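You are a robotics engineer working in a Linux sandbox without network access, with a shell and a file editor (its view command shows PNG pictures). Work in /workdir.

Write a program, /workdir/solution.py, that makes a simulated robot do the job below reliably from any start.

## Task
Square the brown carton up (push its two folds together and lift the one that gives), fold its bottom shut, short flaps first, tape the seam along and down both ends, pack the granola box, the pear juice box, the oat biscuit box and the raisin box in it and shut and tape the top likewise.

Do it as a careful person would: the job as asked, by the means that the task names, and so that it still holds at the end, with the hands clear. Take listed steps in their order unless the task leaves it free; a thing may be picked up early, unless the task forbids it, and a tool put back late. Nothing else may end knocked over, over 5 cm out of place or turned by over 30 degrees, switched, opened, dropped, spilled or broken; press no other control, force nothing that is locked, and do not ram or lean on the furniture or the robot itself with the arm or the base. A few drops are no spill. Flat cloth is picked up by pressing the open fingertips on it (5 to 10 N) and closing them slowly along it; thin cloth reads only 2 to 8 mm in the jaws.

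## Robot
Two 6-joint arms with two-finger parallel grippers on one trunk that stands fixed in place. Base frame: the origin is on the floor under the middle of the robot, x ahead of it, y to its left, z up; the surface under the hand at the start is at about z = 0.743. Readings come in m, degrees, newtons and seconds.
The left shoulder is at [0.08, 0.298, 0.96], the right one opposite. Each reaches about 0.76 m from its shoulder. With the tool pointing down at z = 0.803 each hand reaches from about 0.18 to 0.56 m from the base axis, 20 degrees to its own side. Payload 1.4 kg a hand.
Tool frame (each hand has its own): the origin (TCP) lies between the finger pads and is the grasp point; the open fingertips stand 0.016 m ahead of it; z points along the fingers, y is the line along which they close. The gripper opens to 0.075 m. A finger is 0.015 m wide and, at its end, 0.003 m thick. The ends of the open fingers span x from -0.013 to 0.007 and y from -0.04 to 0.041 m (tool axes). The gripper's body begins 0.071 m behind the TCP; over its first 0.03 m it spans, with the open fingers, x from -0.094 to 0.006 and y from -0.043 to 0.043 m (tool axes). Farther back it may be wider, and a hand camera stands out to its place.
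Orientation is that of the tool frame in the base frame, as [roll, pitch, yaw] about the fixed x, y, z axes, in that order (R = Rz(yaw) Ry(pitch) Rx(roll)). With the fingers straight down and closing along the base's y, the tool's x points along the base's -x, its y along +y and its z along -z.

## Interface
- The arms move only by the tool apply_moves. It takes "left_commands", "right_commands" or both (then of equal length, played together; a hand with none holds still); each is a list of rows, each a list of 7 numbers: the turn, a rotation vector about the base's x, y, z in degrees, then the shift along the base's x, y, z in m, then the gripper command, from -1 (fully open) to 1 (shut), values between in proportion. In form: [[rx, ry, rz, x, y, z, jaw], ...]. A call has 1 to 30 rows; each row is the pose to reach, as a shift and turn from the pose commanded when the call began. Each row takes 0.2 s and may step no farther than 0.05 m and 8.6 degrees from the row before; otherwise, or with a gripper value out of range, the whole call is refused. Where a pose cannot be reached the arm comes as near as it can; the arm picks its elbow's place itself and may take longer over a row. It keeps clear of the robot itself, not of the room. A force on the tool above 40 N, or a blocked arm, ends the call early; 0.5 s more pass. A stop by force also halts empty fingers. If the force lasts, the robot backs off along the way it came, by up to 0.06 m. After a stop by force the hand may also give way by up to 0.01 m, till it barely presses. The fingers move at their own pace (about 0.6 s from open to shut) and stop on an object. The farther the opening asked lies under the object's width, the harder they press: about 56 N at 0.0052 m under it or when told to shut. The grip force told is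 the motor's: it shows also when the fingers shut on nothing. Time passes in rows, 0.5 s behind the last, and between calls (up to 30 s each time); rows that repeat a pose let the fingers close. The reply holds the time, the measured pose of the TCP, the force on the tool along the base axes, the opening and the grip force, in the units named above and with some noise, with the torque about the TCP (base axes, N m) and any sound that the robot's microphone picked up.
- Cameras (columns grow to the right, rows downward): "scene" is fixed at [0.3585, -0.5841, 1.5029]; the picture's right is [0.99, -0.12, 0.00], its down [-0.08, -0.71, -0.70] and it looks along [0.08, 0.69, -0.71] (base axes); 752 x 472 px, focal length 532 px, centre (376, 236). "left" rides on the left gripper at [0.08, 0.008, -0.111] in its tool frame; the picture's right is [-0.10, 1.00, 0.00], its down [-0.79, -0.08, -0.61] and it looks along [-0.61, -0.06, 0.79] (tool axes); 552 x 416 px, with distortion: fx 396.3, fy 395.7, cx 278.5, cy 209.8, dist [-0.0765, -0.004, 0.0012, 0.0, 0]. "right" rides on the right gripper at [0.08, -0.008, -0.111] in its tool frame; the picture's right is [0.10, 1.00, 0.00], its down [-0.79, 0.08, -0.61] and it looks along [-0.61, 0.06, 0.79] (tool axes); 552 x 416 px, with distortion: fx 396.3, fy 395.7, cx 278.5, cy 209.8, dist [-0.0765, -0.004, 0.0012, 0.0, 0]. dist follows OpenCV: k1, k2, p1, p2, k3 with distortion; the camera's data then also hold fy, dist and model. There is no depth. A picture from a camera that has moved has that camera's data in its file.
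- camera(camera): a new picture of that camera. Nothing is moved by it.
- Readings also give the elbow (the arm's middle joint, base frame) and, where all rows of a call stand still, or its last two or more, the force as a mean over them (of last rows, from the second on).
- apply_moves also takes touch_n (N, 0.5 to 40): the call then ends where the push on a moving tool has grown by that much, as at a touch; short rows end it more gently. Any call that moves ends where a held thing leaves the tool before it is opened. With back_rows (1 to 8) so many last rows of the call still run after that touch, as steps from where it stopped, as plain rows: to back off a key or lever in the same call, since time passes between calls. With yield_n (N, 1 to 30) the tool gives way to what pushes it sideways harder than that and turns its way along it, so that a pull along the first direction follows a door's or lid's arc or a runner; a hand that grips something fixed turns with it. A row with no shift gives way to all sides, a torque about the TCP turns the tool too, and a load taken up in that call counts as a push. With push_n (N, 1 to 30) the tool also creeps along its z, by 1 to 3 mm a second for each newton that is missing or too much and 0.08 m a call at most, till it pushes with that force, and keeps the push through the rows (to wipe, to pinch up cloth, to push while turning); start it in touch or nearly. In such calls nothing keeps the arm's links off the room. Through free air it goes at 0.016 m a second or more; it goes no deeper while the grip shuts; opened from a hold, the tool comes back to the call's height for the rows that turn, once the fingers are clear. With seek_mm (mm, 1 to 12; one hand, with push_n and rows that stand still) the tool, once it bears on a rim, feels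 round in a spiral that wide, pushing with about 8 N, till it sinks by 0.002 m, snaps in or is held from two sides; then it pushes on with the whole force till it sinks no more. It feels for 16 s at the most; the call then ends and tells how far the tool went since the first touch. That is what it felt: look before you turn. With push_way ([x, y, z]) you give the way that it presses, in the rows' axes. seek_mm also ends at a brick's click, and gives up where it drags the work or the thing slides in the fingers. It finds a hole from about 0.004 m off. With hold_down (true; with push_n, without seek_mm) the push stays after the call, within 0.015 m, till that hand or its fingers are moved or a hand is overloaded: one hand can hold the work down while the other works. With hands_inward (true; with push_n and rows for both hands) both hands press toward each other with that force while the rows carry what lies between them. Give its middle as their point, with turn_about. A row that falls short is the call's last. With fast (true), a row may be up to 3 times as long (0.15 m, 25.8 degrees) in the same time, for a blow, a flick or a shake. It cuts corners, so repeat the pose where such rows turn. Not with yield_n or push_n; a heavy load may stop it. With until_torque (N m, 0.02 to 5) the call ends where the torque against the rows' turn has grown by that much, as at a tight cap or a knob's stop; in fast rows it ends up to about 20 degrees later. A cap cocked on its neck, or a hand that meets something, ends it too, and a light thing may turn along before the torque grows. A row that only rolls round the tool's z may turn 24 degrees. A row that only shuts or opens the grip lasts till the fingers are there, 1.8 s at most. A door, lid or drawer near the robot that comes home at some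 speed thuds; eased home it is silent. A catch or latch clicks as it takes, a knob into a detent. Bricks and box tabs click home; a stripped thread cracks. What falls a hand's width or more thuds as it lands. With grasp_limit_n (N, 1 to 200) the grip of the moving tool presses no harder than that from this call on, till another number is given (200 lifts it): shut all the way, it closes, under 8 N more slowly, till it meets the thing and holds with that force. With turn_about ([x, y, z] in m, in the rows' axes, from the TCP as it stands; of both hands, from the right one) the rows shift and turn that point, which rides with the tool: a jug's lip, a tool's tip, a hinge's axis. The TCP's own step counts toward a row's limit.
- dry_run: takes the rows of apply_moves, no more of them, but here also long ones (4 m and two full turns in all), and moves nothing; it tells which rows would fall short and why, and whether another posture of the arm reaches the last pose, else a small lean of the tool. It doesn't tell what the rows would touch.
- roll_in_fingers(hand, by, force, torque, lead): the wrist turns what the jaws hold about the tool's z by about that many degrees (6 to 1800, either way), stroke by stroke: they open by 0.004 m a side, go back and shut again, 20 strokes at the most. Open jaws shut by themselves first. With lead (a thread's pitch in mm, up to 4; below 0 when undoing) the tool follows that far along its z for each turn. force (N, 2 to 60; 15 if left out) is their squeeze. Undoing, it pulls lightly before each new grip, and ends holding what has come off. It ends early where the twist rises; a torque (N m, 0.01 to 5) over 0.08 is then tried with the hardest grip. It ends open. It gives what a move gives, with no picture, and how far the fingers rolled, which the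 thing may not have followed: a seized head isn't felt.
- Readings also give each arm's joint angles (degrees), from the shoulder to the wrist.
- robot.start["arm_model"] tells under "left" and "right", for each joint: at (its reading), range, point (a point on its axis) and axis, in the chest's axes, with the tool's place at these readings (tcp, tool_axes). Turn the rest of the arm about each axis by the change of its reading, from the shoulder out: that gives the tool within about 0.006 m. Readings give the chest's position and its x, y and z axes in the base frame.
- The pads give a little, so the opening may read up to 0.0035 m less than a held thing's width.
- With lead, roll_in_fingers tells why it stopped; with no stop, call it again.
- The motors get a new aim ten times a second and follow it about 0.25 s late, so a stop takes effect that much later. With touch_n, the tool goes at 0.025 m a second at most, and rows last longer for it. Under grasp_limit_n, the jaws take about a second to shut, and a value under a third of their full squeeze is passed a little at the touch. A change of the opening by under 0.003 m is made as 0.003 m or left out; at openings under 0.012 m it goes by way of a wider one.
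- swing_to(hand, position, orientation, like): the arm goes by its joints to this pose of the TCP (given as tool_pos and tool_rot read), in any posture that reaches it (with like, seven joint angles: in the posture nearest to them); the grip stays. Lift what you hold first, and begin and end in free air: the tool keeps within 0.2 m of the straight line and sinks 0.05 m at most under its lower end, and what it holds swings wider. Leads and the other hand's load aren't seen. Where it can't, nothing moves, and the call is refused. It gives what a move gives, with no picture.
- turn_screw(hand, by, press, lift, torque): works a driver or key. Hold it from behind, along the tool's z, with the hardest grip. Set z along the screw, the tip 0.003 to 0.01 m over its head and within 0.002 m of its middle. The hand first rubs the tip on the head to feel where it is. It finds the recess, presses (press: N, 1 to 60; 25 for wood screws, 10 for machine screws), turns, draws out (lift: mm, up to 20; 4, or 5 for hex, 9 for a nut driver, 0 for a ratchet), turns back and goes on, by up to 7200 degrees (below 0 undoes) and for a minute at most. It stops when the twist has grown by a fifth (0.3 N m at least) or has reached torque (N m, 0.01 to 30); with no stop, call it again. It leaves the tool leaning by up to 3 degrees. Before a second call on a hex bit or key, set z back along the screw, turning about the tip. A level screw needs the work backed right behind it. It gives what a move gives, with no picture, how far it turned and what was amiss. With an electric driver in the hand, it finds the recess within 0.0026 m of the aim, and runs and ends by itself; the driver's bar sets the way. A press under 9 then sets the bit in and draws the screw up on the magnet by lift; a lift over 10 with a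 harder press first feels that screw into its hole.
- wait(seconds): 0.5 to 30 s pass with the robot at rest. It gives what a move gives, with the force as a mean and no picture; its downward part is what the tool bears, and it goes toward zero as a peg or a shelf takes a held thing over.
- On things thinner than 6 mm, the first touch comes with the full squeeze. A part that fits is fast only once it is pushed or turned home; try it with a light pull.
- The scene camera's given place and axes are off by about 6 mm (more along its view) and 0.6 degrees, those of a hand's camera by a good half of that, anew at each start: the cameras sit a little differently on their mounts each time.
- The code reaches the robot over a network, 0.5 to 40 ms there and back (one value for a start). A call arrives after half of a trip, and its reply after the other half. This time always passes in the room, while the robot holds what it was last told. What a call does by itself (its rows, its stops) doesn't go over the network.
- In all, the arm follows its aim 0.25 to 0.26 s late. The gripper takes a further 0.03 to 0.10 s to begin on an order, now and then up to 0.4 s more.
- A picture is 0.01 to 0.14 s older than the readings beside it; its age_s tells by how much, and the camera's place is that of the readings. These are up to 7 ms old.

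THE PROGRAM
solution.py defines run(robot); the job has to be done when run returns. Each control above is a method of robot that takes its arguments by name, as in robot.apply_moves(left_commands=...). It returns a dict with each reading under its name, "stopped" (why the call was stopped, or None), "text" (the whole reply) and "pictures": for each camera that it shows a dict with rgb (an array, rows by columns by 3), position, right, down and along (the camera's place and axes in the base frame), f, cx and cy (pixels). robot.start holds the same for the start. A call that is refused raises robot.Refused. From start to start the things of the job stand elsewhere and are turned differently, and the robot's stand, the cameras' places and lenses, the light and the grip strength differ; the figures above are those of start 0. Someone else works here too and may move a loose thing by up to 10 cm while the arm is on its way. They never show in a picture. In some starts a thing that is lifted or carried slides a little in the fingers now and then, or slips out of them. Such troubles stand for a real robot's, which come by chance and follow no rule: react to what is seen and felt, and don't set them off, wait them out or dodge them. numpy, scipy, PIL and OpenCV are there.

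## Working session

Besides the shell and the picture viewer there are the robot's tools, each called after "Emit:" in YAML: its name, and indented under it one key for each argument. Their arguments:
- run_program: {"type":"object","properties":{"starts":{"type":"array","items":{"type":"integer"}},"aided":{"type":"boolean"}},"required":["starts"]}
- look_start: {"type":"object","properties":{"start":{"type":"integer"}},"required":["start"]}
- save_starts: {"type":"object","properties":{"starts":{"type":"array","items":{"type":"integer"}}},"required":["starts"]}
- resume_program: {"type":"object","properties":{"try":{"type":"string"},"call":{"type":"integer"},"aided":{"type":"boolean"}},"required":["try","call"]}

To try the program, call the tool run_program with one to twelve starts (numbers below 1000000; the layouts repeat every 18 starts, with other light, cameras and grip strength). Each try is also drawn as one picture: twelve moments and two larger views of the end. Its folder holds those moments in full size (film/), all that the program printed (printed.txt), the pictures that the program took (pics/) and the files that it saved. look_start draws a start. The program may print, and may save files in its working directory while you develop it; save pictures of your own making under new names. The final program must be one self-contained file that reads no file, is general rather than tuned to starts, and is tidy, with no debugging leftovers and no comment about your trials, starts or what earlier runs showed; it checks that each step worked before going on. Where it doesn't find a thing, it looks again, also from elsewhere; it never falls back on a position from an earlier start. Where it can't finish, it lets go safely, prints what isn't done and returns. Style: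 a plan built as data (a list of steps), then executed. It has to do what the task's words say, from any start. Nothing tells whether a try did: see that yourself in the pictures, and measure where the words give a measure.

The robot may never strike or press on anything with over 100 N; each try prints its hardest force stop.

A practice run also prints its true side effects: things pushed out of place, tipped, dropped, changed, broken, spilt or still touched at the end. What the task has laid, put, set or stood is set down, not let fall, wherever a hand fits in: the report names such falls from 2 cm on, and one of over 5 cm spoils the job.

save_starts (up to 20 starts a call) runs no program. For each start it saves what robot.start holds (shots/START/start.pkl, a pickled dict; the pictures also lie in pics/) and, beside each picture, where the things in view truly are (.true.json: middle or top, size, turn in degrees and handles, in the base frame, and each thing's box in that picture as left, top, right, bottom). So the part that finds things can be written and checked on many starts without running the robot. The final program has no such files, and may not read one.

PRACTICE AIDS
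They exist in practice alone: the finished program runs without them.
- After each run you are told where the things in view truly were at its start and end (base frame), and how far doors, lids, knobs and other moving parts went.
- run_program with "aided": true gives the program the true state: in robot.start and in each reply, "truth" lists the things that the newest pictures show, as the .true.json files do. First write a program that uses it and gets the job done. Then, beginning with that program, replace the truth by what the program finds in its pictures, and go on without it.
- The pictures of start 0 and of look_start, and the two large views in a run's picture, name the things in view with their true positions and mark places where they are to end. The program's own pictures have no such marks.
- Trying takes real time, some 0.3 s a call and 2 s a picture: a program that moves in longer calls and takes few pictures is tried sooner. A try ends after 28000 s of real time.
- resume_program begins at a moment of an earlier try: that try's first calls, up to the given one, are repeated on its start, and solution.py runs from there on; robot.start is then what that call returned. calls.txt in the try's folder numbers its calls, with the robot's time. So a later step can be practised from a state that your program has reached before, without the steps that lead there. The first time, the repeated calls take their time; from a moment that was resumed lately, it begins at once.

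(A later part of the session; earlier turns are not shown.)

Emit:
run_program:
  starts: [274,275,276,277,278,279,280,281,282,283,284,285]

```text
start 274: the program ran to its end; ended at 1355 s after 704 calls; force stops 0; side effects: none; picture: runs/173_start274/film.png
truly, at the start (base frame, m): brown carton middle [0.505, -0.282, 0.738], turned -80.0 degrees; granola box middle [0.441, -0.017, 0.754], turned -67.0 degrees; brown carton inside top [0.462, -0.29, 0.825], turned -80.0 degrees; pear juice box middle [0.522, 0.103, 0.754], turned -131.0 degrees; oat biscuit box middle [0.594, -0.067, 0.751], turned 130.0 degrees; raisin box middle [0.649, 0.049, 0.748], turned -95.0 degrees; brown carton left bottom flap middle [0.411, -0.264, 0.745], turned to 0.0 degrees (shut 90.0, open 0.0); brown carton front bottom flap middle [0.413, -0.299, 0.738], turned to 0.0 degrees (shut 90.0, open 0.0); brown carton left wall middle [0.499, -0.248, 0.745], turned to 2.0 degrees (shut 90.0, open 0.0); brown carton left top flap middle [0.588, -0.232, 0.745], turned to 0.0 degrees (shut 90.0, open 0.0); brown carton back bottom flap middle [0.443, -0.466, 0.748], turned to 0.0 degrees (shut 90.0, open 0.0); brown carton front top flap middle [0.598, -0.265, 0.738], turned to 0.0 degrees (shut 90.0, open 0.0); brown carton back wall middle [0.536, -0.449, 0.748], turned to 178.0 degrees (shut 90.0, open 0.0); brown carton right bottom flap middle [0.453, -0.5, 0.741], turned to -0.0 degrees (shut 90.0, open 0.0); brown carton right wall middle [0.542, -0.484, 0.741], turned to 2.0 degrees (shut 90.0, open 0.0); brown carton back top flap middle [0.628, -0.433, 0.748], turned to 0.0 degrees (shut 90.0, open 0.0)
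truly, at the end (base frame, m): brown carton middle [0.486, -0.093, 0.789], turned -43.0 degrees; brown carton back wall middle [0.367, -0.22, 0.789], turned to 90.3 degrees (shut 90.0, open 0.0); brown carton back top flap middle [0.397, -0.188, 0.839], turned to 90.2 degrees (shut 90.0, open 0.0)
truly, parts that move: brown carton left bottom flap turns from 90 (shut) to 0 (open) degrees: 0 at the start, -0.7 to 107 on the way, 89.7 at the end; brown carton front bottom flap turns from 90 (shut) to 0 (open) degrees: 0 at the start, 0 to 90.3 on the way, 90 at the end; brown carton left wall turns from 90 (shut) to 0 (open) degrees: 2 at the start, 2 to 135 on the way, 89.7 at the end; brown carton left top flap turns from 90 (shut) to 0 (open) degrees: 0 at the start, 0 to 106.9 on the way, 89.9 at the end; brown carton back bottom flap turns from 90 (shut) to 0 (open) degrees: 0 at the start, -9.3 to 90.3 on the way, 90 at the end; brown carton front top flap turns from 90 (shut) to 0 (open) degrees: 0 at the start, -8.2 to 90.3 on the way, 90.1 at the end; brown carton back wall turns from 90 (shut) to 0 (open) degrees: 178 at the start, 45 to 178 on the way, 90.3 at the end; brown carton right bottom flap turns from 90 (shut) to 0 (open) degrees: -0 at the start, -0 to 107.3 on the way, 89.7 at the end

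start 275: the program ran to its end; ended at 1222 s after 636 calls; force stops 0; side effects: none; picture: runs/173_start275/film.png
truly, at the start (base frame, m): brown carton middle [0.393, -0.09, 0.75], turned -101.0 degrees; granola box middle [0.386, 0.098, 0.766], turned -99.0 degrees; brown carton inside top [0.349, -0.082, 0.836], turned -101.0 degrees; pear juice box middle [0.446, 0.242, 0.766], turned 100.0 degrees; oat biscuit box middle [0.621, 0.114, 0.763], turned -109.0 degrees; raisin box middle [0.544, 0.251, 0.76], turned 103.0 degrees; brown carton left bottom flap middle [0.311, -0.039, 0.757], turned to 0.0 degrees (shut 90.0, open 0.0); brown carton front bottom flap middle [0.301, -0.073, 0.75], turned to 0.0 degrees (shut 90.0, open 0.0); brown carton left wall middle [0.4, -0.056, 0.757], turned to 2.0 degrees (shut 90.0, open 0.0); brown carton back bottom flap middle [0.27, -0.24, 0.76], turned to 0.0 degrees (shut 90.0, open 0.0); brown carton back wall middle [0.362, -0.257, 0.76], turned to 178.0 degrees (shut 90.0, open 0.0); brown carton right bottom flap middle [0.267, -0.275, 0.753], turned to -0.0 degrees (shut 90.0, open 0.0); brown carton left top flap middle [0.488, -0.072, 0.757], turned to 0.0 degrees (shut 90.0, open 0.0); brown carton front top flap middle [0.486, -0.108, 0.75], turned to 0.0 degrees (shut 90.0, open 0.0); brown carton right wall middle [0.356, -0.292, 0.753], turned to 2.0 degrees (shut 90.0, open 0.0); brown carton back top flap middle [0.454, -0.275, 0.76], turned to 0.0 degrees (shut 90.0, open 0.0)
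truly, at the end (base frame, m): brown carton middle [0.483, -0.056, 0.8], turned -46.0 degrees; red tape gun middle [0.326, -0.528, 0.777], turned -1.0 degrees; brown carton back wall middle [0.359, -0.178, 0.8], turned to 90.2 degrees (shut 90.0, open 0.0); brown carton back top flap middle [0.39, -0.147, 0.851], turned to 90.2 degrees (shut 90.0, open 0.0)
truly, parts that move: brown carton left bottom flap turns from 90 (shut) to 0 (open) degrees: 0 at the start, -1.9 to 107.1 on the way, 89.7 at the end; brown carton front bottom flap turns from 90 (shut) to 0 (open) degrees: 0 at the start, -4.8 to 90.3 on the way, 90 at the end; brown carton left wall turns from 90 (shut) to 0 (open) degrees: 2 at the start, 2 to 135 on the way, 89.8 at the end; brown carton back bottom flap turns from 90 (shut) to 0 (open) degrees: 0 at the start, -7.5 to 90.3 on the way, 90 at the end; brown carton back wall turns from 90 (shut) to 0 (open) degrees: 178 at the start, 45 to 178 on the way, 90.2 at the end; brown carton right bottom flap turns from 90 (shut) to 0 (open) degrees: -0 at the start, -1.2 to 107.2 on the way, 89.7 at the end; brown carton left top flap turns from 90 (shut) to 0 (open) degrees: 0 at the start, 0 to 107.1 on the way, 89.9 at the end; brown carton front top flap turns from 90 (shut) to 0 (open) degrees: 0 at the start, -6.4 to 90.3 on the way, 90.1 at the end

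start 276: the program ran to its end; ended at 1310 s after 666 calls; force stops 1, the hardest at 40 N; side effects: none; picture: runs/173_start276/film.png
truly, at the start (base frame, m): brown carton middle [0.402, -0.086, 0.736], turned -83.0 degrees; granola box middle [0.474, 0.133, 0.752], turned 169.0 degrees; brown carton inside top [0.358, -0.092, 0.823], turned -83.0 degrees; pear juice box middle [0.35, 0.105, 0.752], turned 166.0 degrees; oat biscuit box middle [0.487, 0.321, 0.749], turned -23.0 degrees; raisin box middle [0.331, 0.196, 0.746], turned 13.0 degrees; brown carton left bottom flap middle [0.308, -0.063, 0.743], turned to 0.0 degrees (shut 90.0, open 0.0); brown carton front bottom flap middle [0.309, -0.098, 0.736], turned to 0.0 degrees (shut 90.0, open 0.0); brown carton left wall middle [0.398, -0.051, 0.743], turned to 2.0 degrees (shut 90.0, open 0.0); brown carton left top flap middle [0.487, -0.04, 0.743], turned to 0.0 degrees (shut 90.0, open 0.0); brown carton back bottom flap middle [0.33, -0.267, 0.746], turned to 0.0 degrees (shut 90.0, open 0.0); brown carton front top flap middle [0.495, -0.075, 0.736], turned to 0.0 degrees (shut 90.0, open 0.0); brown carton back wall middle [0.423, -0.255, 0.746], turned to 178.0 degrees (shut 90.0, open 0.0); brown carton right bottom flap middle [0.338, -0.301, 0.739], turned to -0.0 degrees (shut 90.0, open 0.0); brown carton right wall middle [0.428, -0.29, 0.739], turned to 2.0 degrees (shut 90.0, open 0.0); brown carton back top flap middle [0.516, -0.243, 0.746], turned to 0.0 degrees (shut 90.0, open 0.0)
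truly, at the end (base frame, m): brown carton middle [0.496, -0.091, 0.787], turned -46.0 degrees; brown carton back wall middle [0.371, -0.211, 0.787], turned to 90.2 degrees (shut 90.0, open 0.0); brown carton back top flap middle [0.402, -0.181, 0.837], turned to 90.2 degrees (shut 90.0, open 0.0); red tape gun middle [0.476, -0.523, 0.763], turned 18.0 degrees
truly, parts that move: brown carton left bottom flap turns from 90 (shut) to 0 (open) degrees: 0 at the start, -1 to 106.8 on the way, 89.7 at the end; brown carton front bottom flap turns from 90 (shut) to 0 (open) degrees: 0 at the start, -0.9 to 90.3 on the way, 90 at the end; brown carton left wall turns from 90 (shut) to 0 (open) degrees: 2 at the start, 2 to 135 on the way, 89.8 at the end; brown carton left top flap turns from 90 (shut) to 0 (open) degrees: 0 at the start, 0 to 106.7 on the way, 89.9 at the end; brown carton back bottom flap turns from 90 (shut) to 0 (open) degrees: 0 at the start, -8.8 to 90.3 on the way, 90.1 at the end; brown carton front top flap turns from 90 (shut) to 0 (open) degrees: 0 at the start, -6.9 to 90.3 on the way, 90 at the end; brown carton back wall turns from 90 (shut) to 0 (open) degrees: 178 at the start, 45 to 178 on the way, 90.2 at the end; brown carton right bottom flap turns from 90 (shut) to 0 (open) degrees: -0 at the start, -0 to 106.3 on the way, 89.7 at the end
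square the carton up: the arms have stopped: stopped in row 13 (left hand): the force on the tool passed its limit at 40 N (the readings are from after the stop); the commanded pose is now the measured one
pack a box: the oat biscuit box has been moved

start 277: the program ran to its end; ended at 1307 s after 665 calls; force stops 0; side effects: none; picture: runs/173_start277/film.png
truly, at the start (base frame, m): brown carton middle [0.374, -0.223, 0.738], turned -72.0 degrees; granola box middle [0.455, 0.072, 0.754], turned 160.0 degrees; brown carton inside top [0.332, -0.237, 0.825], turned -72.0 degrees; pear juice box middle [0.431, 0.187, 0.754], turned 52.0 degrees; oat biscuit box middle [0.611, 0.049, 0.751], turned 30.0 degrees; raisin box middle [0.744, 0.069, 0.748], turned 168.0 degrees; brown carton left wall middle [0.363, -0.189, 0.745], turned to 2.0 degrees (shut 90.0, open 0.0); brown carton front bottom flap middle [0.285, -0.252, 0.738], turned to 0.0 degrees (shut 90.0, open 0.0); brown carton left bottom flap middle [0.278, -0.218, 0.745], turned to 0.0 degrees (shut 90.0, open 0.0); brown carton left top flap middle [0.448, -0.161, 0.745], turned to 0.0 degrees (shut 90.0, open 0.0); brown carton front top flap middle [0.463, -0.193, 0.738], turned to 0.0 degrees (shut 90.0, open 0.0); brown carton back wall middle [0.428, -0.384, 0.748], turned to 178.0 degrees (shut 90.0, open 0.0); brown carton back bottom flap middle [0.339, -0.413, 0.748], turned to 0.0 degrees (shut 90.0, open 0.0); brown carton back top flap middle [0.517, -0.354, 0.748], turned to 0.0 degrees (shut 90.0, open 0.0); red tape gun middle [0.428, -0.602, 0.765], turned 9.0 degrees; leaflet middle [0.794, -0.335, 0.869], turned -93.0 degrees
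truly, at the end (base frame, m): brown carton middle [0.492, -0.088, 0.789], turned -42.0 degrees; brown carton back wall middle [0.376, -0.217, 0.789], turned to 90.3 degrees (shut 90.0, open 0.0); brown carton back top flap middle [0.405, -0.185, 0.839], turned to 90.2 degrees (shut 90.0, open 0.0); red tape gun middle [0.452, -0.6, 0.765], turned 11.0 degrees
truly, parts that move: brown carton left wall turns from 90 (shut) to 0 (open) degrees: 2 at the start, 2 to 135 on the way, 89.7 at the end; brown carton front bottom flap turns from 90 (shut) to 0 (open) degrees: 0 at the start, -2.9 to 90.3 on the way, 90 at the end; brown carton left bottom flap turns from 90 (shut) to 0 (open) degrees: 0 at the start, -0.6 to 106.5 on the way, 89.7 at the end; brown carton left top flap turns from 90 (shut) to 0 (open) degrees: 0 at the start, -0.2 to 106 on the way, 90 at the end; brown carton front top flap turns from 90 (shut) to 0 (open) degrees: 0 at the start, -7.7 to 90.3 on the way, 90.2 at the end; brown carton back wall turns from 90 (shut) to 0 (open) degrees: 178 at the start, 45 to 178 on the way, 90.3 at the end; brown carton back bottom flap turns from 90 (shut) to 0 (open) degrees: 0 at the start, -9 to 90.3 on the way, 90 at the end; brown carton back top flap turns from 90 (shut) to 0 (open) degrees: 0 at the start, -0.9 to 90.3 on the way, 90.2 at the end

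start 278: the program ran to its end; ended at 1314 s after 692 calls; force stops 0; side effects: none; picture: runs/173_start278/film.png
truly, at the start (base frame, m): granola box middle [0.469, 0.092, 0.757], turned -4.0 degrees; brown carton inside top [0.475, -0.114, 0.827], turned -95.0 degrees; pear juice box middle [0.456, 0.198, 0.757], turned 29.0 degrees; oat biscuit box middle [0.599, 0.143, 0.754], turned -136.0 degrees; raisin box middle [0.708, 0.174, 0.751], turned 159.0 degrees; brown carton front bottom flap middle [0.426, -0.11, 0.741], turned to 0.0 degrees (shut 90.0, open 0.0); brown carton left bottom flap middle [0.433, -0.075, 0.747], turned to 0.0 degrees (shut 90.0, open 0.0); brown carton back bottom flap middle [0.41, -0.279, 0.75], turned to 0.0 degrees (shut 90.0, open 0.0); brown carton left wall middle [0.523, -0.084, 0.747], turned to 2.0 degrees (shut 90.0, open 0.0); brown carton back wall middle [0.504, -0.288, 0.75], turned to 178.0 degrees (shut 90.0, open 0.0); brown carton left top flap middle [0.613, -0.092, 0.747], turned to 0.0 degrees (shut 90.0, open 0.0); brown carton front top flap middle [0.613, -0.127, 0.741], turned to 0.0 degrees (shut 90.0, open 0.0); brown carton back top flap middle [0.597, -0.296, 0.75], turned to 0.0 degrees (shut 90.0, open 0.0)
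truly, at the end (base frame, m): brown carton middle [0.477, -0.091, 0.791], turned -41.0 degrees; brown carton back wall middle [0.363, -0.222, 0.791], turned to 90.5 degrees (shut 90.0, open 0.0); brown carton back top flap middle [0.391, -0.19, 0.842], turned to 90.2 degrees (shut 90.0, open 0.0)
truly, parts that move: brown carton front bottom flap turns from 90 (shut) to 0 (open) degrees: 0 at the start, 0 to 90.3 on the way, 90 at the end; brown carton left bottom flap turns from 90 (shut) to 0 (open) degrees: 0 at the start, -0.7 to 106.8 on the way, 89.7 at the end; brown carton back bottom flap turns from 90 (shut) to 0 (open) degrees: 0 at the start, -8.3 to 90.3 on the way, 90 at the end; brown carton left wall turns from 90 (shut) to 0 (open) degrees: 2 at the start, 2 to 135 on the way, 89.5 at the end; brown carton back wall turns from 90 (shut) to 0 (open) degrees: 178 at the start, 45 to 178 on the way, 90.5 at the end; brown carton left top flap turns from 90 (shut) to 0 (open) degrees: 0 at the start, 0 to 106.1 on the way, 89.9 at the end; brown carton front top flap turns from 90 (shut) to 0 (open) degrees: 0 at the start, -7.8 to 90.3 on the way, 90.1 at the end; brown carton back top flap turns from 90 (shut) to 0 (open) degrees: 0 at the start, -0.1 to 90.3 on the way, 90.2 at the end
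tape the bottom: the arms have stopped: stopped in row 6 (right hand): the held thing left the tool; the commanded pose is now the measured one

start 279: the program ran to its end; ended at 1244 s after 622 calls; force stops 0; side effects: none; picture: runs/173_start279/film.png
truly, at the start (base frame, m): brown carton middle [0.365, -0.075, 0.747], turned 9.0 degrees; granola box middle [0.4, 0.212, 0.764], turned 151.0 degrees; brown carton inside top [0.371, -0.119, 0.834], turned 9.0 degrees; pear juice box middle [0.235, 0.341, 0.764], turned -132.0 degrees; oat biscuit box middle [0.328, 0.377, 0.761], turned 97.0 degrees; raisin box middle [0.472, 0.366, 0.758], turned -48.0 degrees; brown carton left top flap middle [0.316, 0.009, 0.754], turned to 0.0 degrees (shut 90.0, open 0.0); brown carton left wall middle [0.33, -0.08, 0.754], turned to 2.0 degrees (shut 90.0, open 0.0); brown carton front top flap middle [0.351, 0.018, 0.747], turned to 0.0 degrees (shut 90.0, open 0.0); brown carton left bottom flap middle [0.343, -0.169, 0.754], turned to 0.0 degrees (shut 90.0, open 0.0); brown carton front bottom flap middle [0.379, -0.167, 0.747], turned to 0.0 degrees (shut 90.0, open 0.0); brown carton back top flap middle [0.519, 0.044, 0.757], turned to 0.0 degrees (shut 90.0, open 0.0); brown carton back wall middle [0.533, -0.049, 0.757], turned to 178.0 degrees (shut 90.0, open 0.0); brown carton right top flap middle [0.554, 0.045, 0.75], turned to -0.0 degrees (shut 90.0, open 0.0); brown carton back bottom flap middle [0.547, -0.142, 0.757], turned to 0.0 degrees (shut 90.0, open 0.0); brown carton right bottom flap middle [0.581, -0.133, 0.75], turned to 0.0 degrees (shut 90.0, open 0.0)
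truly, at the end (base frame, m): brown carton middle [0.491, -0.091, 0.798], turned -44.0 degrees; brown carton back wall middle [0.369, -0.215, 0.798], turned to 89.9 degrees (shut 90.0, open 0.0); brown carton back top flap middle [0.399, -0.184, 0.848], turned to 90.2 degrees (shut 90.0, open 0.0)
truly, parts that move: brown carton left top flap turns from 90 (shut) to 0 (open) degrees: 0 at the start, -0.3 to 107.2 on the way, 89.9 at the end; brown carton left wall turns from 90 (shut) to 0 (open) degrees: 2 at the start, 2 to 135 on the way, 90.1 at the end; brown carton front top flap turns from 90 (shut) to 0 (open) degrees: 0 at the start, -7.7 to 90.3 on the way, 89.7 at the end; brown carton left bottom flap turns from 90 (shut) to 0 (open) degrees: 0 at the start, -0.7 to 108.7 on the way, 89.7 at the end; brown carton front bottom flap turns from 90 (shut) to 0 (open) degrees: 0 at the start, -1.8 to 90.3 on the way, 90 at the end; brown carton back top flap turns from 90 (shut) to 0 (open) degrees: 0 at the start, -0.2 to 90.3 on the way, 90.2 at the end; brown carton back wall turns from 90 (shut) to 0 (open) degrees: 178 at the start, 45 to 178 on the way, 89.9 at the end; brown carton right top flap turns from 90 (shut) to 0 (open) degrees: -0 at the start, -0.9 to 106.9 on the way, 89.9 at the end
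square the carton up: the left hand cannot reach [ 0.52  -0.219  0.749]

start 280: the program ran to its end; ended at 1572 s after 778 calls; force stops 0; side effects: none; picture: runs/173_start280/film.png
truly, at the start (base frame, m): brown carton middle [0.292, -0.184, 0.75], turned -139.0 degrees; granola box middle [0.416, -0.041, 0.766], turned 53.0 degrees; brown carton inside top [0.262, -0.15, 0.836], turned -139.0 degrees; pear juice box middle [0.483, 0.122, 0.766], turned -144.0 degrees; oat biscuit box middle [0.596, 0.081, 0.763], turned 132.0 degrees; raisin box middle [0.674, -0.039, 0.76], turned -155.0 degrees; brown carton left top flap middle [0.378, -0.228, 0.757], turned to 0.0 degrees (shut 90.0, open 0.0); brown carton left wall middle [0.318, -0.161, 0.757], turned to 2.0 degrees (shut 90.0, open 0.0); brown carton front top flap middle [0.354, -0.254, 0.75], turned to 0.0 degrees (shut 90.0, open 0.0); brown carton left bottom flap middle [0.259, -0.093, 0.757], turned to 0.0 degrees (shut 90.0, open 0.0); brown carton front bottom flap middle [0.23, -0.113, 0.75], turned to 0.0 degrees (shut 90.0, open 0.0); brown carton back top flap middle [0.227, -0.366, 0.759], turned to 0.0 degrees (shut 90.0, open 0.0); brown carton back wall middle [0.165, -0.296, 0.759], turned to 178.0 degrees (shut 90.0, open 0.0); brown carton back bottom flap middle [0.103, -0.226, 0.759], turned to 0.0 degrees (shut 90.0, open 0.0); leaflet middle [0.479, -0.524, 0.881], turned -139.0 degrees
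truly, at the end (base frame, m): brown carton middle [0.49, -0.01, 0.8], turned -44.0 degrees; red tape gun middle [-0.027, -0.501, 0.777], turned -39.0 degrees; leaflet middle [0.479, -0.524, 0.881], turned -139.0 degrees
truly, parts that move: brown carton left top flap turns from 90 (shut) to 0 (open) degrees: 0 at the start, -0.3 to 106.7 on the way, 90 at the end; brown carton left wall turns from 90 (shut) to 0 (open) degrees: 2 at the start, 2 to 135 on the way, 89.8 at the end; brown carton front top flap turns from 90 (shut) to 0 (open) degrees: 0 at the start, -8.4 to 90.3 on the way, 90.3 at the end; brown carton left bottom flap turns from 90 (shut) to 0 (open) degrees: 0 at the start, 0 to 106.7 on the way, 89.7 at the end; brown carton front bottom flap turns from 90 (shut) to 0 (open) degrees: 0 at the start, -2.4 to 90.3 on the way, 90 at the end; brown carton back top flap turns from 90 (shut) to 0 (open) degrees: 0 at the start, -1.5 to 90.3 on the way, 90.2 at the end; brown carton back wall turns from 90 (shut) to 0 (open) degrees: 178 at the start, 45 to 178 on the way, 90.2 at the end; brown carton back bottom flap turns from 90 (shut) to 0 (open) degrees: 0 at the start, -8.7 to 90.3 on the way, 90 at the end

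start 281: the program ran to its end; ended at 1301 s after 702 calls; force stops 0; side effects: none; picture: runs/173_start281/film.png
truly, at the start (base frame, m): granola box middle [0.622, 0.221, 0.757], turned 59.0 degrees; brown carton inside top [0.443, -0.109, 0.828], turned -104.0 degrees; pear juice box middle [0.318, 0.061, 0.757], turned -77.0 degrees; oat biscuit box middle [0.645, 0.117, 0.754], turned 7.0 degrees; raisin box middle [0.372, 0.188, 0.751], turned -28.0 degrees; brown carton back bottom flap middle [0.355, -0.263, 0.751], turned to 0.0 degrees (shut 90.0, open 0.0); brown carton front bottom flap middle [0.395, -0.098, 0.741], turned to 0.0 degrees (shut 90.0, open 0.0); brown carton left bottom flap middle [0.407, -0.065, 0.748], turned to 0.0 degrees (shut 90.0, open 0.0); brown carton back wall middle [0.446, -0.285, 0.751], turned to 178.0 degrees (shut 90.0, open 0.0); brown carton left wall middle [0.494, -0.086, 0.748], turned to 2.0 degrees (shut 90.0, open 0.0); brown carton right wall middle [0.438, -0.319, 0.744], turned to 2.0 degrees (shut 90.0, open 0.0); brown carton back top flap middle [0.537, -0.307, 0.751], turned to 0.0 degrees (shut 90.0, open 0.0); brown carton front top flap middle [0.577, -0.142, 0.741], turned to 0.0 degrees (shut 90.0, open 0.0); brown carton left top flap middle [0.582, -0.107, 0.748], turned to 0.0 degrees (shut 90.0, open 0.0); brown carton right top flap middle [0.525, -0.34, 0.744], turned to -0.0 degrees (shut 90.0, open 0.0)
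truly, at the end (base frame, m): brown carton middle [0.488, -0.091, 0.792], turned -45.0 degrees; brown carton back wall middle [0.364, -0.213, 0.792], turned to 90.3 degrees (shut 90.0, open 0.0); brown carton back top flap middle [0.395, -0.183, 0.842], turned to 90.2 degrees (shut 90.0, open 0.0); brown carton right top flap middle [0.481, -0.208, 0.838], turned to 90.0 degrees (shut 90.0, open 0.0)
truly, parts that move: brown carton back bottom flap turns from 90 (shut) to 0 (open) degrees: 0 at the start, -8.4 to 90.3 on the way, 90 at the end; brown carton front bottom flap turns from 90 (shut) to 0 (open) degrees: 0 at the start, -1.2 to 90.3 on the way, 90 at the end; brown carton left bottom flap turns from 90 (shut) to 0 (open) degrees: 0 at the start, -1.2 to 107.2 on the way, 89.7 at the end; brown carton back wall turns from 90 (shut) to 0 (open) degrees: 178 at the start, 45 to 178 on the way, 90.3 at the end; brown carton left wall turns from 90 (shut) to 0 (open) degrees: 2 at the start, 2 to 135 on the way, 89.7 at the end; brown carton right wall turns from 90 (shut) to 0 (open) degrees: 2 at the start, 2 to 135 on the way, 89.7 at the end; brown carton back top flap turns from 90 (shut) to 0 (open) degrees: 0 at the start, -0.8 to 90.3 on the way, 90.2 at the end; brown carton front top flap turns from 90 (shut) to 0 (open) degrees: 0 at the start, -8.3 to 90.3 on the way, 90.3 at the end

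start 282: the program ran to its end; ended at 1438 s after 719 calls; force stops 0; side effects: none; picture: runs/173_start282/film.png
truly, at the start (base frame, m): brown carton middle [0.495, -0.036, 0.75], turned -62.0 degrees; granola box middle [0.345, 0.218, 0.766], turned -9.0 degrees; brown carton inside top [0.456, -0.058, 0.836], turned -62.0 degrees; pear juice box middle [0.446, 0.39, 0.766], turned 91.0 degrees; oat biscuit box middle [0.566, 0.263, 0.763], turned -65.0 degrees; raisin box middle [0.481, 0.158, 0.76], turned 22.0 degrees; brown carton left bottom flap middle [0.4, -0.048, 0.757], turned to 0.0 degrees (shut 90.0, open 0.0); brown carton front bottom flap middle [0.413, -0.081, 0.75], turned to 0.0 degrees (shut 90.0, open 0.0); brown carton left wall middle [0.479, -0.006, 0.757], turned to 2.0 degrees (shut 90.0, open 0.0); brown carton back bottom flap middle [0.494, -0.231, 0.759], turned to 0.0 degrees (shut 90.0, open 0.0); brown carton left top flap middle [0.558, 0.037, 0.757], turned to 0.0 degrees (shut 90.0, open 0.0); brown carton right bottom flap middle [0.514, -0.26, 0.753], turned to -0.0 degrees (shut 90.0, open 0.0); brown carton front top flap middle [0.578, 0.008, 0.75], turned to 0.0 degrees (shut 90.0, open 0.0); brown carton back wall middle [0.576, -0.186, 0.759], turned to 178.0 degrees (shut 90.0, open 0.0); brown carton right wall middle [0.593, -0.217, 0.753], turned to 2.0 degrees (shut 90.0, open 0.0)
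truly, at the end (base frame, m): brown carton middle [0.491, -0.089, 0.8], turned -44.0 degrees; brown carton back wall middle [0.371, -0.215, 0.8], turned to 90.3 degrees (shut 90.0, open 0.0); brown carton back top flap middle [0.401, -0.184, 0.851], turned to 90.2 degrees (shut 90.0, open 0.0)
truly, parts that move: brown carton left bottom flap turns from 90 (shut) to 0 (open) degrees: 0 at the start, -0.7 to 107 on the way, 89.7 at the end; brown carton front bottom flap turns from 90 (shut) to 0 (open) degrees: 0 at the start, -1.6 to 90.3 on the way, 90 at the end; brown carton left wall turns from 90 (shut) to 0 (open) degrees: 2 at the start, 2 to 135 on the way, 89.7 at the end; brown carton back bottom flap turns from 90 (shut) to 0 (open) degrees: 0 at the start, -8.8 to 90.3 on the way, 90 at the end; brown carton left top flap turns from 90 (shut) to 0 (open) degrees: 0 at the start, -0.1 to 106.5 on the way, 89.9 at the end; brown carton right bottom flap turns from 90 (shut) to 0 (open) degrees: -0 at the start, -0 to 107 on the way, 89.7 at the end; brown carton front top flap turns from 90 (shut) to 0 (open) degrees: 0 at the start, -6.4 to 90.3 on the way, 90 at the end; brown carton back wall turns from 90 (shut) to 0 (open) degrees: 178 at the start, 45 to 178 on the way, 90.3 at the end
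tape the bottom: the tape has torn on the way
tape the bottom: the tape does not take

start 283: the program ran to its end; ended at 707 s after 298 calls; force stops 1, the hardest at 44 N; side effects: none; picture: runs/173_start283/film.png
truly, at the start (base frame, m): brown carton middle [0.293, -0.207, 0.749], turned -155.0 degrees; granola box middle [0.347, 0.092, 0.765], turned 85.0 degrees; brown carton inside top [0.274, -0.166, 0.836], turned -155.0 degrees; pear juice box middle [0.644, 0.045, 0.765], turned -143.0 degrees; oat biscuit box middle [0.412, -0.037, 0.762], turned 146.0 degrees; raisin box middle [0.466, 0.141, 0.759], turned 40.0 degrees; brown carton left top flap middle [0.363, -0.273, 0.756], turned to 0.0 degrees (shut 90.0, open 0.0); brown carton left wall middle [0.325, -0.192, 0.756], turned to 2.0 degrees (shut 90.0, open 0.0); brown carton front top flap middle [0.333, -0.291, 0.749], turned to 0.0 degrees (shut 90.0, open 0.0); brown carton left bottom flap middle [0.286, -0.11, 0.756], turned to 0.0 degrees (shut 90.0, open 0.0); brown carton front bottom flap middle [0.253, -0.122, 0.749], turned to 0.0 degrees (shut 90.0, open 0.0); brown carton back wall middle [0.14, -0.279, 0.759], turned to 178.0 degrees (shut 90.0, open 0.0); brown carton back top flap middle [0.18, -0.364, 0.759], turned to 0.0 degrees (shut 90.0, open 0.0); leaflet middle [0.456, -0.46, 0.88], turned -126.0 degrees; brown carton back bottom flap middle [0.099, -0.194, 0.759], turned to 0.0 degrees (shut 90.0, open 0.0); red tape gun middle [0.002, -0.527, 0.776], turned -23.0 degrees
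truly, at the end (base frame, m): brown carton middle [0.27, -0.135, 0.749], turned -129.0 degrees; granola box middle [0.447, 0.271, 0.765], turned 177.0 degrees; brown carton inside top [0.235, -0.107, 0.836], turned -129.0 degrees; pear juice box middle [0.607, 0.108, 0.765], turned -152.0 degrees; oat biscuit box middle [0.555, -0.136, 0.762], turned 149.0 degrees; raisin box middle [0.571, 0.231, 0.759], turned -8.0 degrees; red tape gun middle [0.002, -0.527, 0.776], turned -23.0 degrees; brown carton back top flap middle [0.236, -0.326, 0.759], turned to 0.0 degrees (shut 90.0, open 0.0); brown carton back wall middle [0.163, -0.267, 0.759], turned to 178.0 degrees (shut 90.0, open 0.0); leaflet middle [0.456, -0.46, 0.88], turned -126.0 degrees; brown carton back bottom flap middle [0.09, -0.208, 0.759], turned to 0.0 degrees (shut 90.0, open 0.0); brown carton front top flap middle [0.343, -0.195, 0.749], turned to -0.0 degrees (shut 90.0, open 0.0)
truly, parts that move: brown carton left top flap turns from 90 (shut) to 0 (open) degrees: 0 at the start, 0 to 0.4 on the way, 0.4 at the end; brown carton left wall turns from 90 (shut) to 0 (open) degrees: 2 at the start, 2 to 2 on the way, 2 at the end; brown carton front top flap turns from 90 (shut) to 0 (open) degrees: 0 at the start, 0 to 0 on the way, -0 at the end; brown carton left bottom flap turns from 90 (shut) to 0 (open) degrees: 0 at the start, 0 to 0 on the way, 0 at the end; brown carton front bottom flap turns from 90 (shut) to 0 (open) degrees: 0 at the start, 0 to 0.1 on the way, 0.1 at the end; brown carton back wall turns from 90 (shut) to 0 (open) degrees: 178 at the start, 178 to 178 on the way, 178 at the end; brown carton back top flap turns from 90 (shut) to 0 (open) degrees: 0 at the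 start, 0 to 0 on the way, 0 at the end; brown carton back bottom flap turns from 90 (shut) to 0 (open) degrees: 0 at the start, 0 to 0 on the way, 0 at the end
square the carton up: the arms have stopped: stopped in row 4 (right hand): the arm was blocked (hand on something outside); the commanded pose is now the measured one
square the carton up: there is no way to slide the carton
square the carton up: there is no way to slide the carton
square the carton up: the arms have stopped: they do not get on
square the carton up: there is no way to slide the carton
square the carton up: there is no way to slide the carton
square the carton up: the arms have stopped: stopped in row 13 (left hand): the force on the tool passed its limit at 44 N (the readings are from after the stop); the commanded pose is now the measured one
square the carton up: the arms have stopped: a pose is out of reach
square the carton up: there is no way to slide the carton
square the carton up: there is no way to slide the carton
Not done: square the carton up; draw the tape gun within reach; stand the carton up, bottom uppermost; fold the short bottom flaps; fold the long bottom flaps; tape the bottom; turn the carton over; pack a box; pack a box; pack a box; pack a box; fold the short top flaps; fold the long top flaps; tape the top; put the tape gun back

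start 284: the program ran to its end; ended at 1706 s after 960 calls; force stops 0; side effects: none; picture: runs/173_start284/film.png
truly, at the start (base frame, m): brown carton middle [0.406, -0.132, 0.734], turned -104.0 degrees; granola box middle [0.365, 0.134, 0.75], turned 25.0 degrees; brown carton inside top [0.362, -0.121, 0.821], turned -104.0 degrees; pear juice box middle [0.308, 0.313, 0.75], turned 147.0 degrees; oat biscuit box middle [0.606, 0.206, 0.747], turned 83.0 degrees; raisin box middle [0.521, 0.278, 0.744], turned 93.0 degrees; brown carton left bottom flap middle [0.327, -0.076, 0.741], turned to 0.0 degrees (shut 90.0, open 0.0); brown carton front bottom flap middle [0.315, -0.109, 0.734], turned to 0.0 degrees (shut 90.0, open 0.0); brown carton left wall middle [0.414, -0.098, 0.741], turned to 2.0 degrees (shut 90.0, open 0.0); brown carton back bottom flap middle [0.272, -0.274, 0.744], turned to 0.0 degrees (shut 90.0, open 0.0); brown carton right bottom flap middle [0.267, -0.309, 0.737], turned to -0.0 degrees (shut 90.0, open 0.0); brown carton back wall middle [0.363, -0.297, 0.744], turned to 178.0 degrees (shut 90.0, open 0.0); brown carton left top flap middle [0.502, -0.121, 0.741], turned to 0.0 degrees (shut 90.0, open 0.0); brown carton front top flap middle [0.497, -0.156, 0.734], turned to 0.0 degrees (shut 90.0, open 0.0); brown carton right wall middle [0.354, -0.331, 0.737], turned to 2.0 degrees (shut 90.0, open 0.0); brown carton back top flap middle [0.454, -0.32, 0.744], turned to 0.0 degrees (shut 90.0, open 0.0)
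truly, at the end (base frame, m): brown carton middle [0.484, -0.088, 0.785], turned -44.0 degrees; pear juice box middle [0.44, -0.212, 0.757], turned 136.0 degrees; brown carton back top flap middle [0.388, -0.19, 0.862], turned to 52.2 degrees (shut 90.0, open 0.0); brown carton back wall middle [0.365, -0.214, 0.785], turned to 90.2 degrees (shut 90.0, open 0.0); red tape gun middle [0.443, -0.567, 0.778], turned 22.0 degrees
truly, parts that move: brown carton left bottom flap turns from 90 (shut) to 0 (open) degrees: 0 at the start, -1.1 to 106.9 on the way, 89.7 at the end; brown carton front bottom flap turns from 90 (shut) to 0 (open) degrees: 0 at the start, 0 to 90.3 on the way, 90 at the end; brown carton left wall turns from 90 (shut) to 0 (open) degrees: 2 at the start, 2 to 135 on the way, 89.8 at the end; brown carton back bottom flap turns from 90 (shut) to 0 (open) degrees: 0 at the start, -8.2 to 90.3 on the way, 90 at the end; brown carton right bottom flap turns from 90 (shut) to 0 (open) degrees: -0 at the start, -0 to 106.9 on the way, 89.7 at the end; brown carton back wall turns from 90 (shut) to 0 (open) degrees: 178 at the start, 45 to 178 on the way, 90.2 at the end; brown carton left top flap turns from 90 (shut) to 0 (open) degrees: 0 at the start, 0 to 107 on the way, 87.4 at the end; brown carton front top flap turns from 90 (shut) to 0 (open) degrees: 0 at the start, -6.6 to 90.3 on the way, 50.3 at the end
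tape the bottom: the arms have stopped: stopped in row 6 (right hand): the held thing left the tool; the commanded pose is now the measured one
tape the bottom: the arms have stopped: stopped in row 13 (right hand): the held thing left the tool; the commanded pose is now the measured one
tape the top: the tape gun does not sit in the jaws
tape the top: the tape gun does not sit in the jaws
tape the top: the tape gun does not sit in the jaws
tape the top: the tape gun does not sit in the jaws
tape the top: the tape gun does not sit in the jaws
tape the top: the tape gun does not sit in the jaws
tape the top: the tape gun does not sit in the jaws
tape the top: the tape gun does not sit in the jaws
tape the top: the tape gun has been moved
tape the top: the tape gun has been moved
Not done: tape the top; put the tape gun back

start 285: the program ran to its end; ended at 1526 s after 795 calls; force stops 0; side effects: none; picture: runs/173_start285/film.png
truly, at the start (base frame, m): brown carton middle [0.414, -0.29, 0.738], turned -107.0 degrees; granola box middle [0.372, 0.104, 0.754], turned -128.0 degrees; brown carton inside top [0.372, -0.277, 0.825], turned -107.0 degrees; pear juice box middle [0.508, 0.049, 0.754], turned -3.0 degrees; oat biscuit box middle [0.449, -0.043, 0.751], turned 84.0 degrees; raisin box middle [0.619, 0.014, 0.748], turned -147.0 degrees; brown carton front bottom flap middle [0.325, -0.262, 0.738], turned to 0.0 degrees (shut 90.0, open 0.0); brown carton left bottom flap middle [0.339, -0.23, 0.745], turned to 0.0 degrees (shut 90.0, open 0.0); brown carton back bottom flap middle [0.274, -0.425, 0.748], turned to 0.0 degrees (shut 90.0, open 0.0); brown carton left wall middle [0.425, -0.257, 0.745], turned to 2.0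 degrees (shut 90.0, open 0.0); brown carton back wall middle [0.364, -0.452, 0.748], turned to 178.0 degrees (shut 90.0, open 0.0); brown carton left top flap middle [0.511, -0.283, 0.745], turned to 0.0 degrees (shut 90.0, open 0.0); brown carton front top flap middle [0.504, -0.318, 0.738], turned to 0.0 degrees (shut 90.0, open 0.0); brown carton back top flap middle [0.454, -0.48, 0.748], turned to 0.0 degrees (shut 90.0, open 0.0); red tape gun middle [0.321, -0.677, 0.765], turned -4.0 degrees
truly, at the end (base frame, m): brown carton middle [0.49, -0.097, 0.789], turned -48.0 degrees; red tape gun middle [0.324, -0.67, 0.765], turned -3.0 degrees; brown carton back wall middle [0.362, -0.213, 0.789], turned to 90.2 degrees (shut 90.0, open 0.0); brown carton back top flap middle [0.394, -0.184, 0.839], turned to 90.2 degrees (shut 90.0, open 0.0)
truly, parts that move: brown carton front bottom flap turns from 90 (shut) to 0 (open) degrees: 0 at the start, -1.5 to 90.3 on the way, 90 at the end; brown carton left bottom flap turns from 90 (shut) to 0 (open) degrees: 0 at the start, -0.3 to 107.1 on the way, 89.7 at the end; brown carton back bottom flap turns from 90 (shut) to 0 (open) degrees: 0 at the start, -8.5 to 90.3 on the way, 90 at the end; brown carton left wall turns from 90 (shut) to 0 (open) degrees: 2 at the start, 2 to 135 on the way, 89.8 at the end; brown carton back wall turns from 90 (shut) to 0 (open) degrees: 178 at the start, 45 to 178 on the way, 90.2 at the end; brown carton left top flap turns from 90 (shut) to 0 (open) degrees: 0 at the start, 0 to 106.9 on the way, 90 at the end; brown carton front top flap turns from 90 (shut) to 0 (open) degrees: 0 at the start, -8.2 to 90.3 on the way, 90.3 at the end; brown carton back top flap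 turns from 90 (shut) to 0 (open) degrees: 0 at the start, -1.8 to 90.3 on the way, 90.2 at the end
square the carton up: the granola box has been moved
pack a box: the carton was in the way of a box
```

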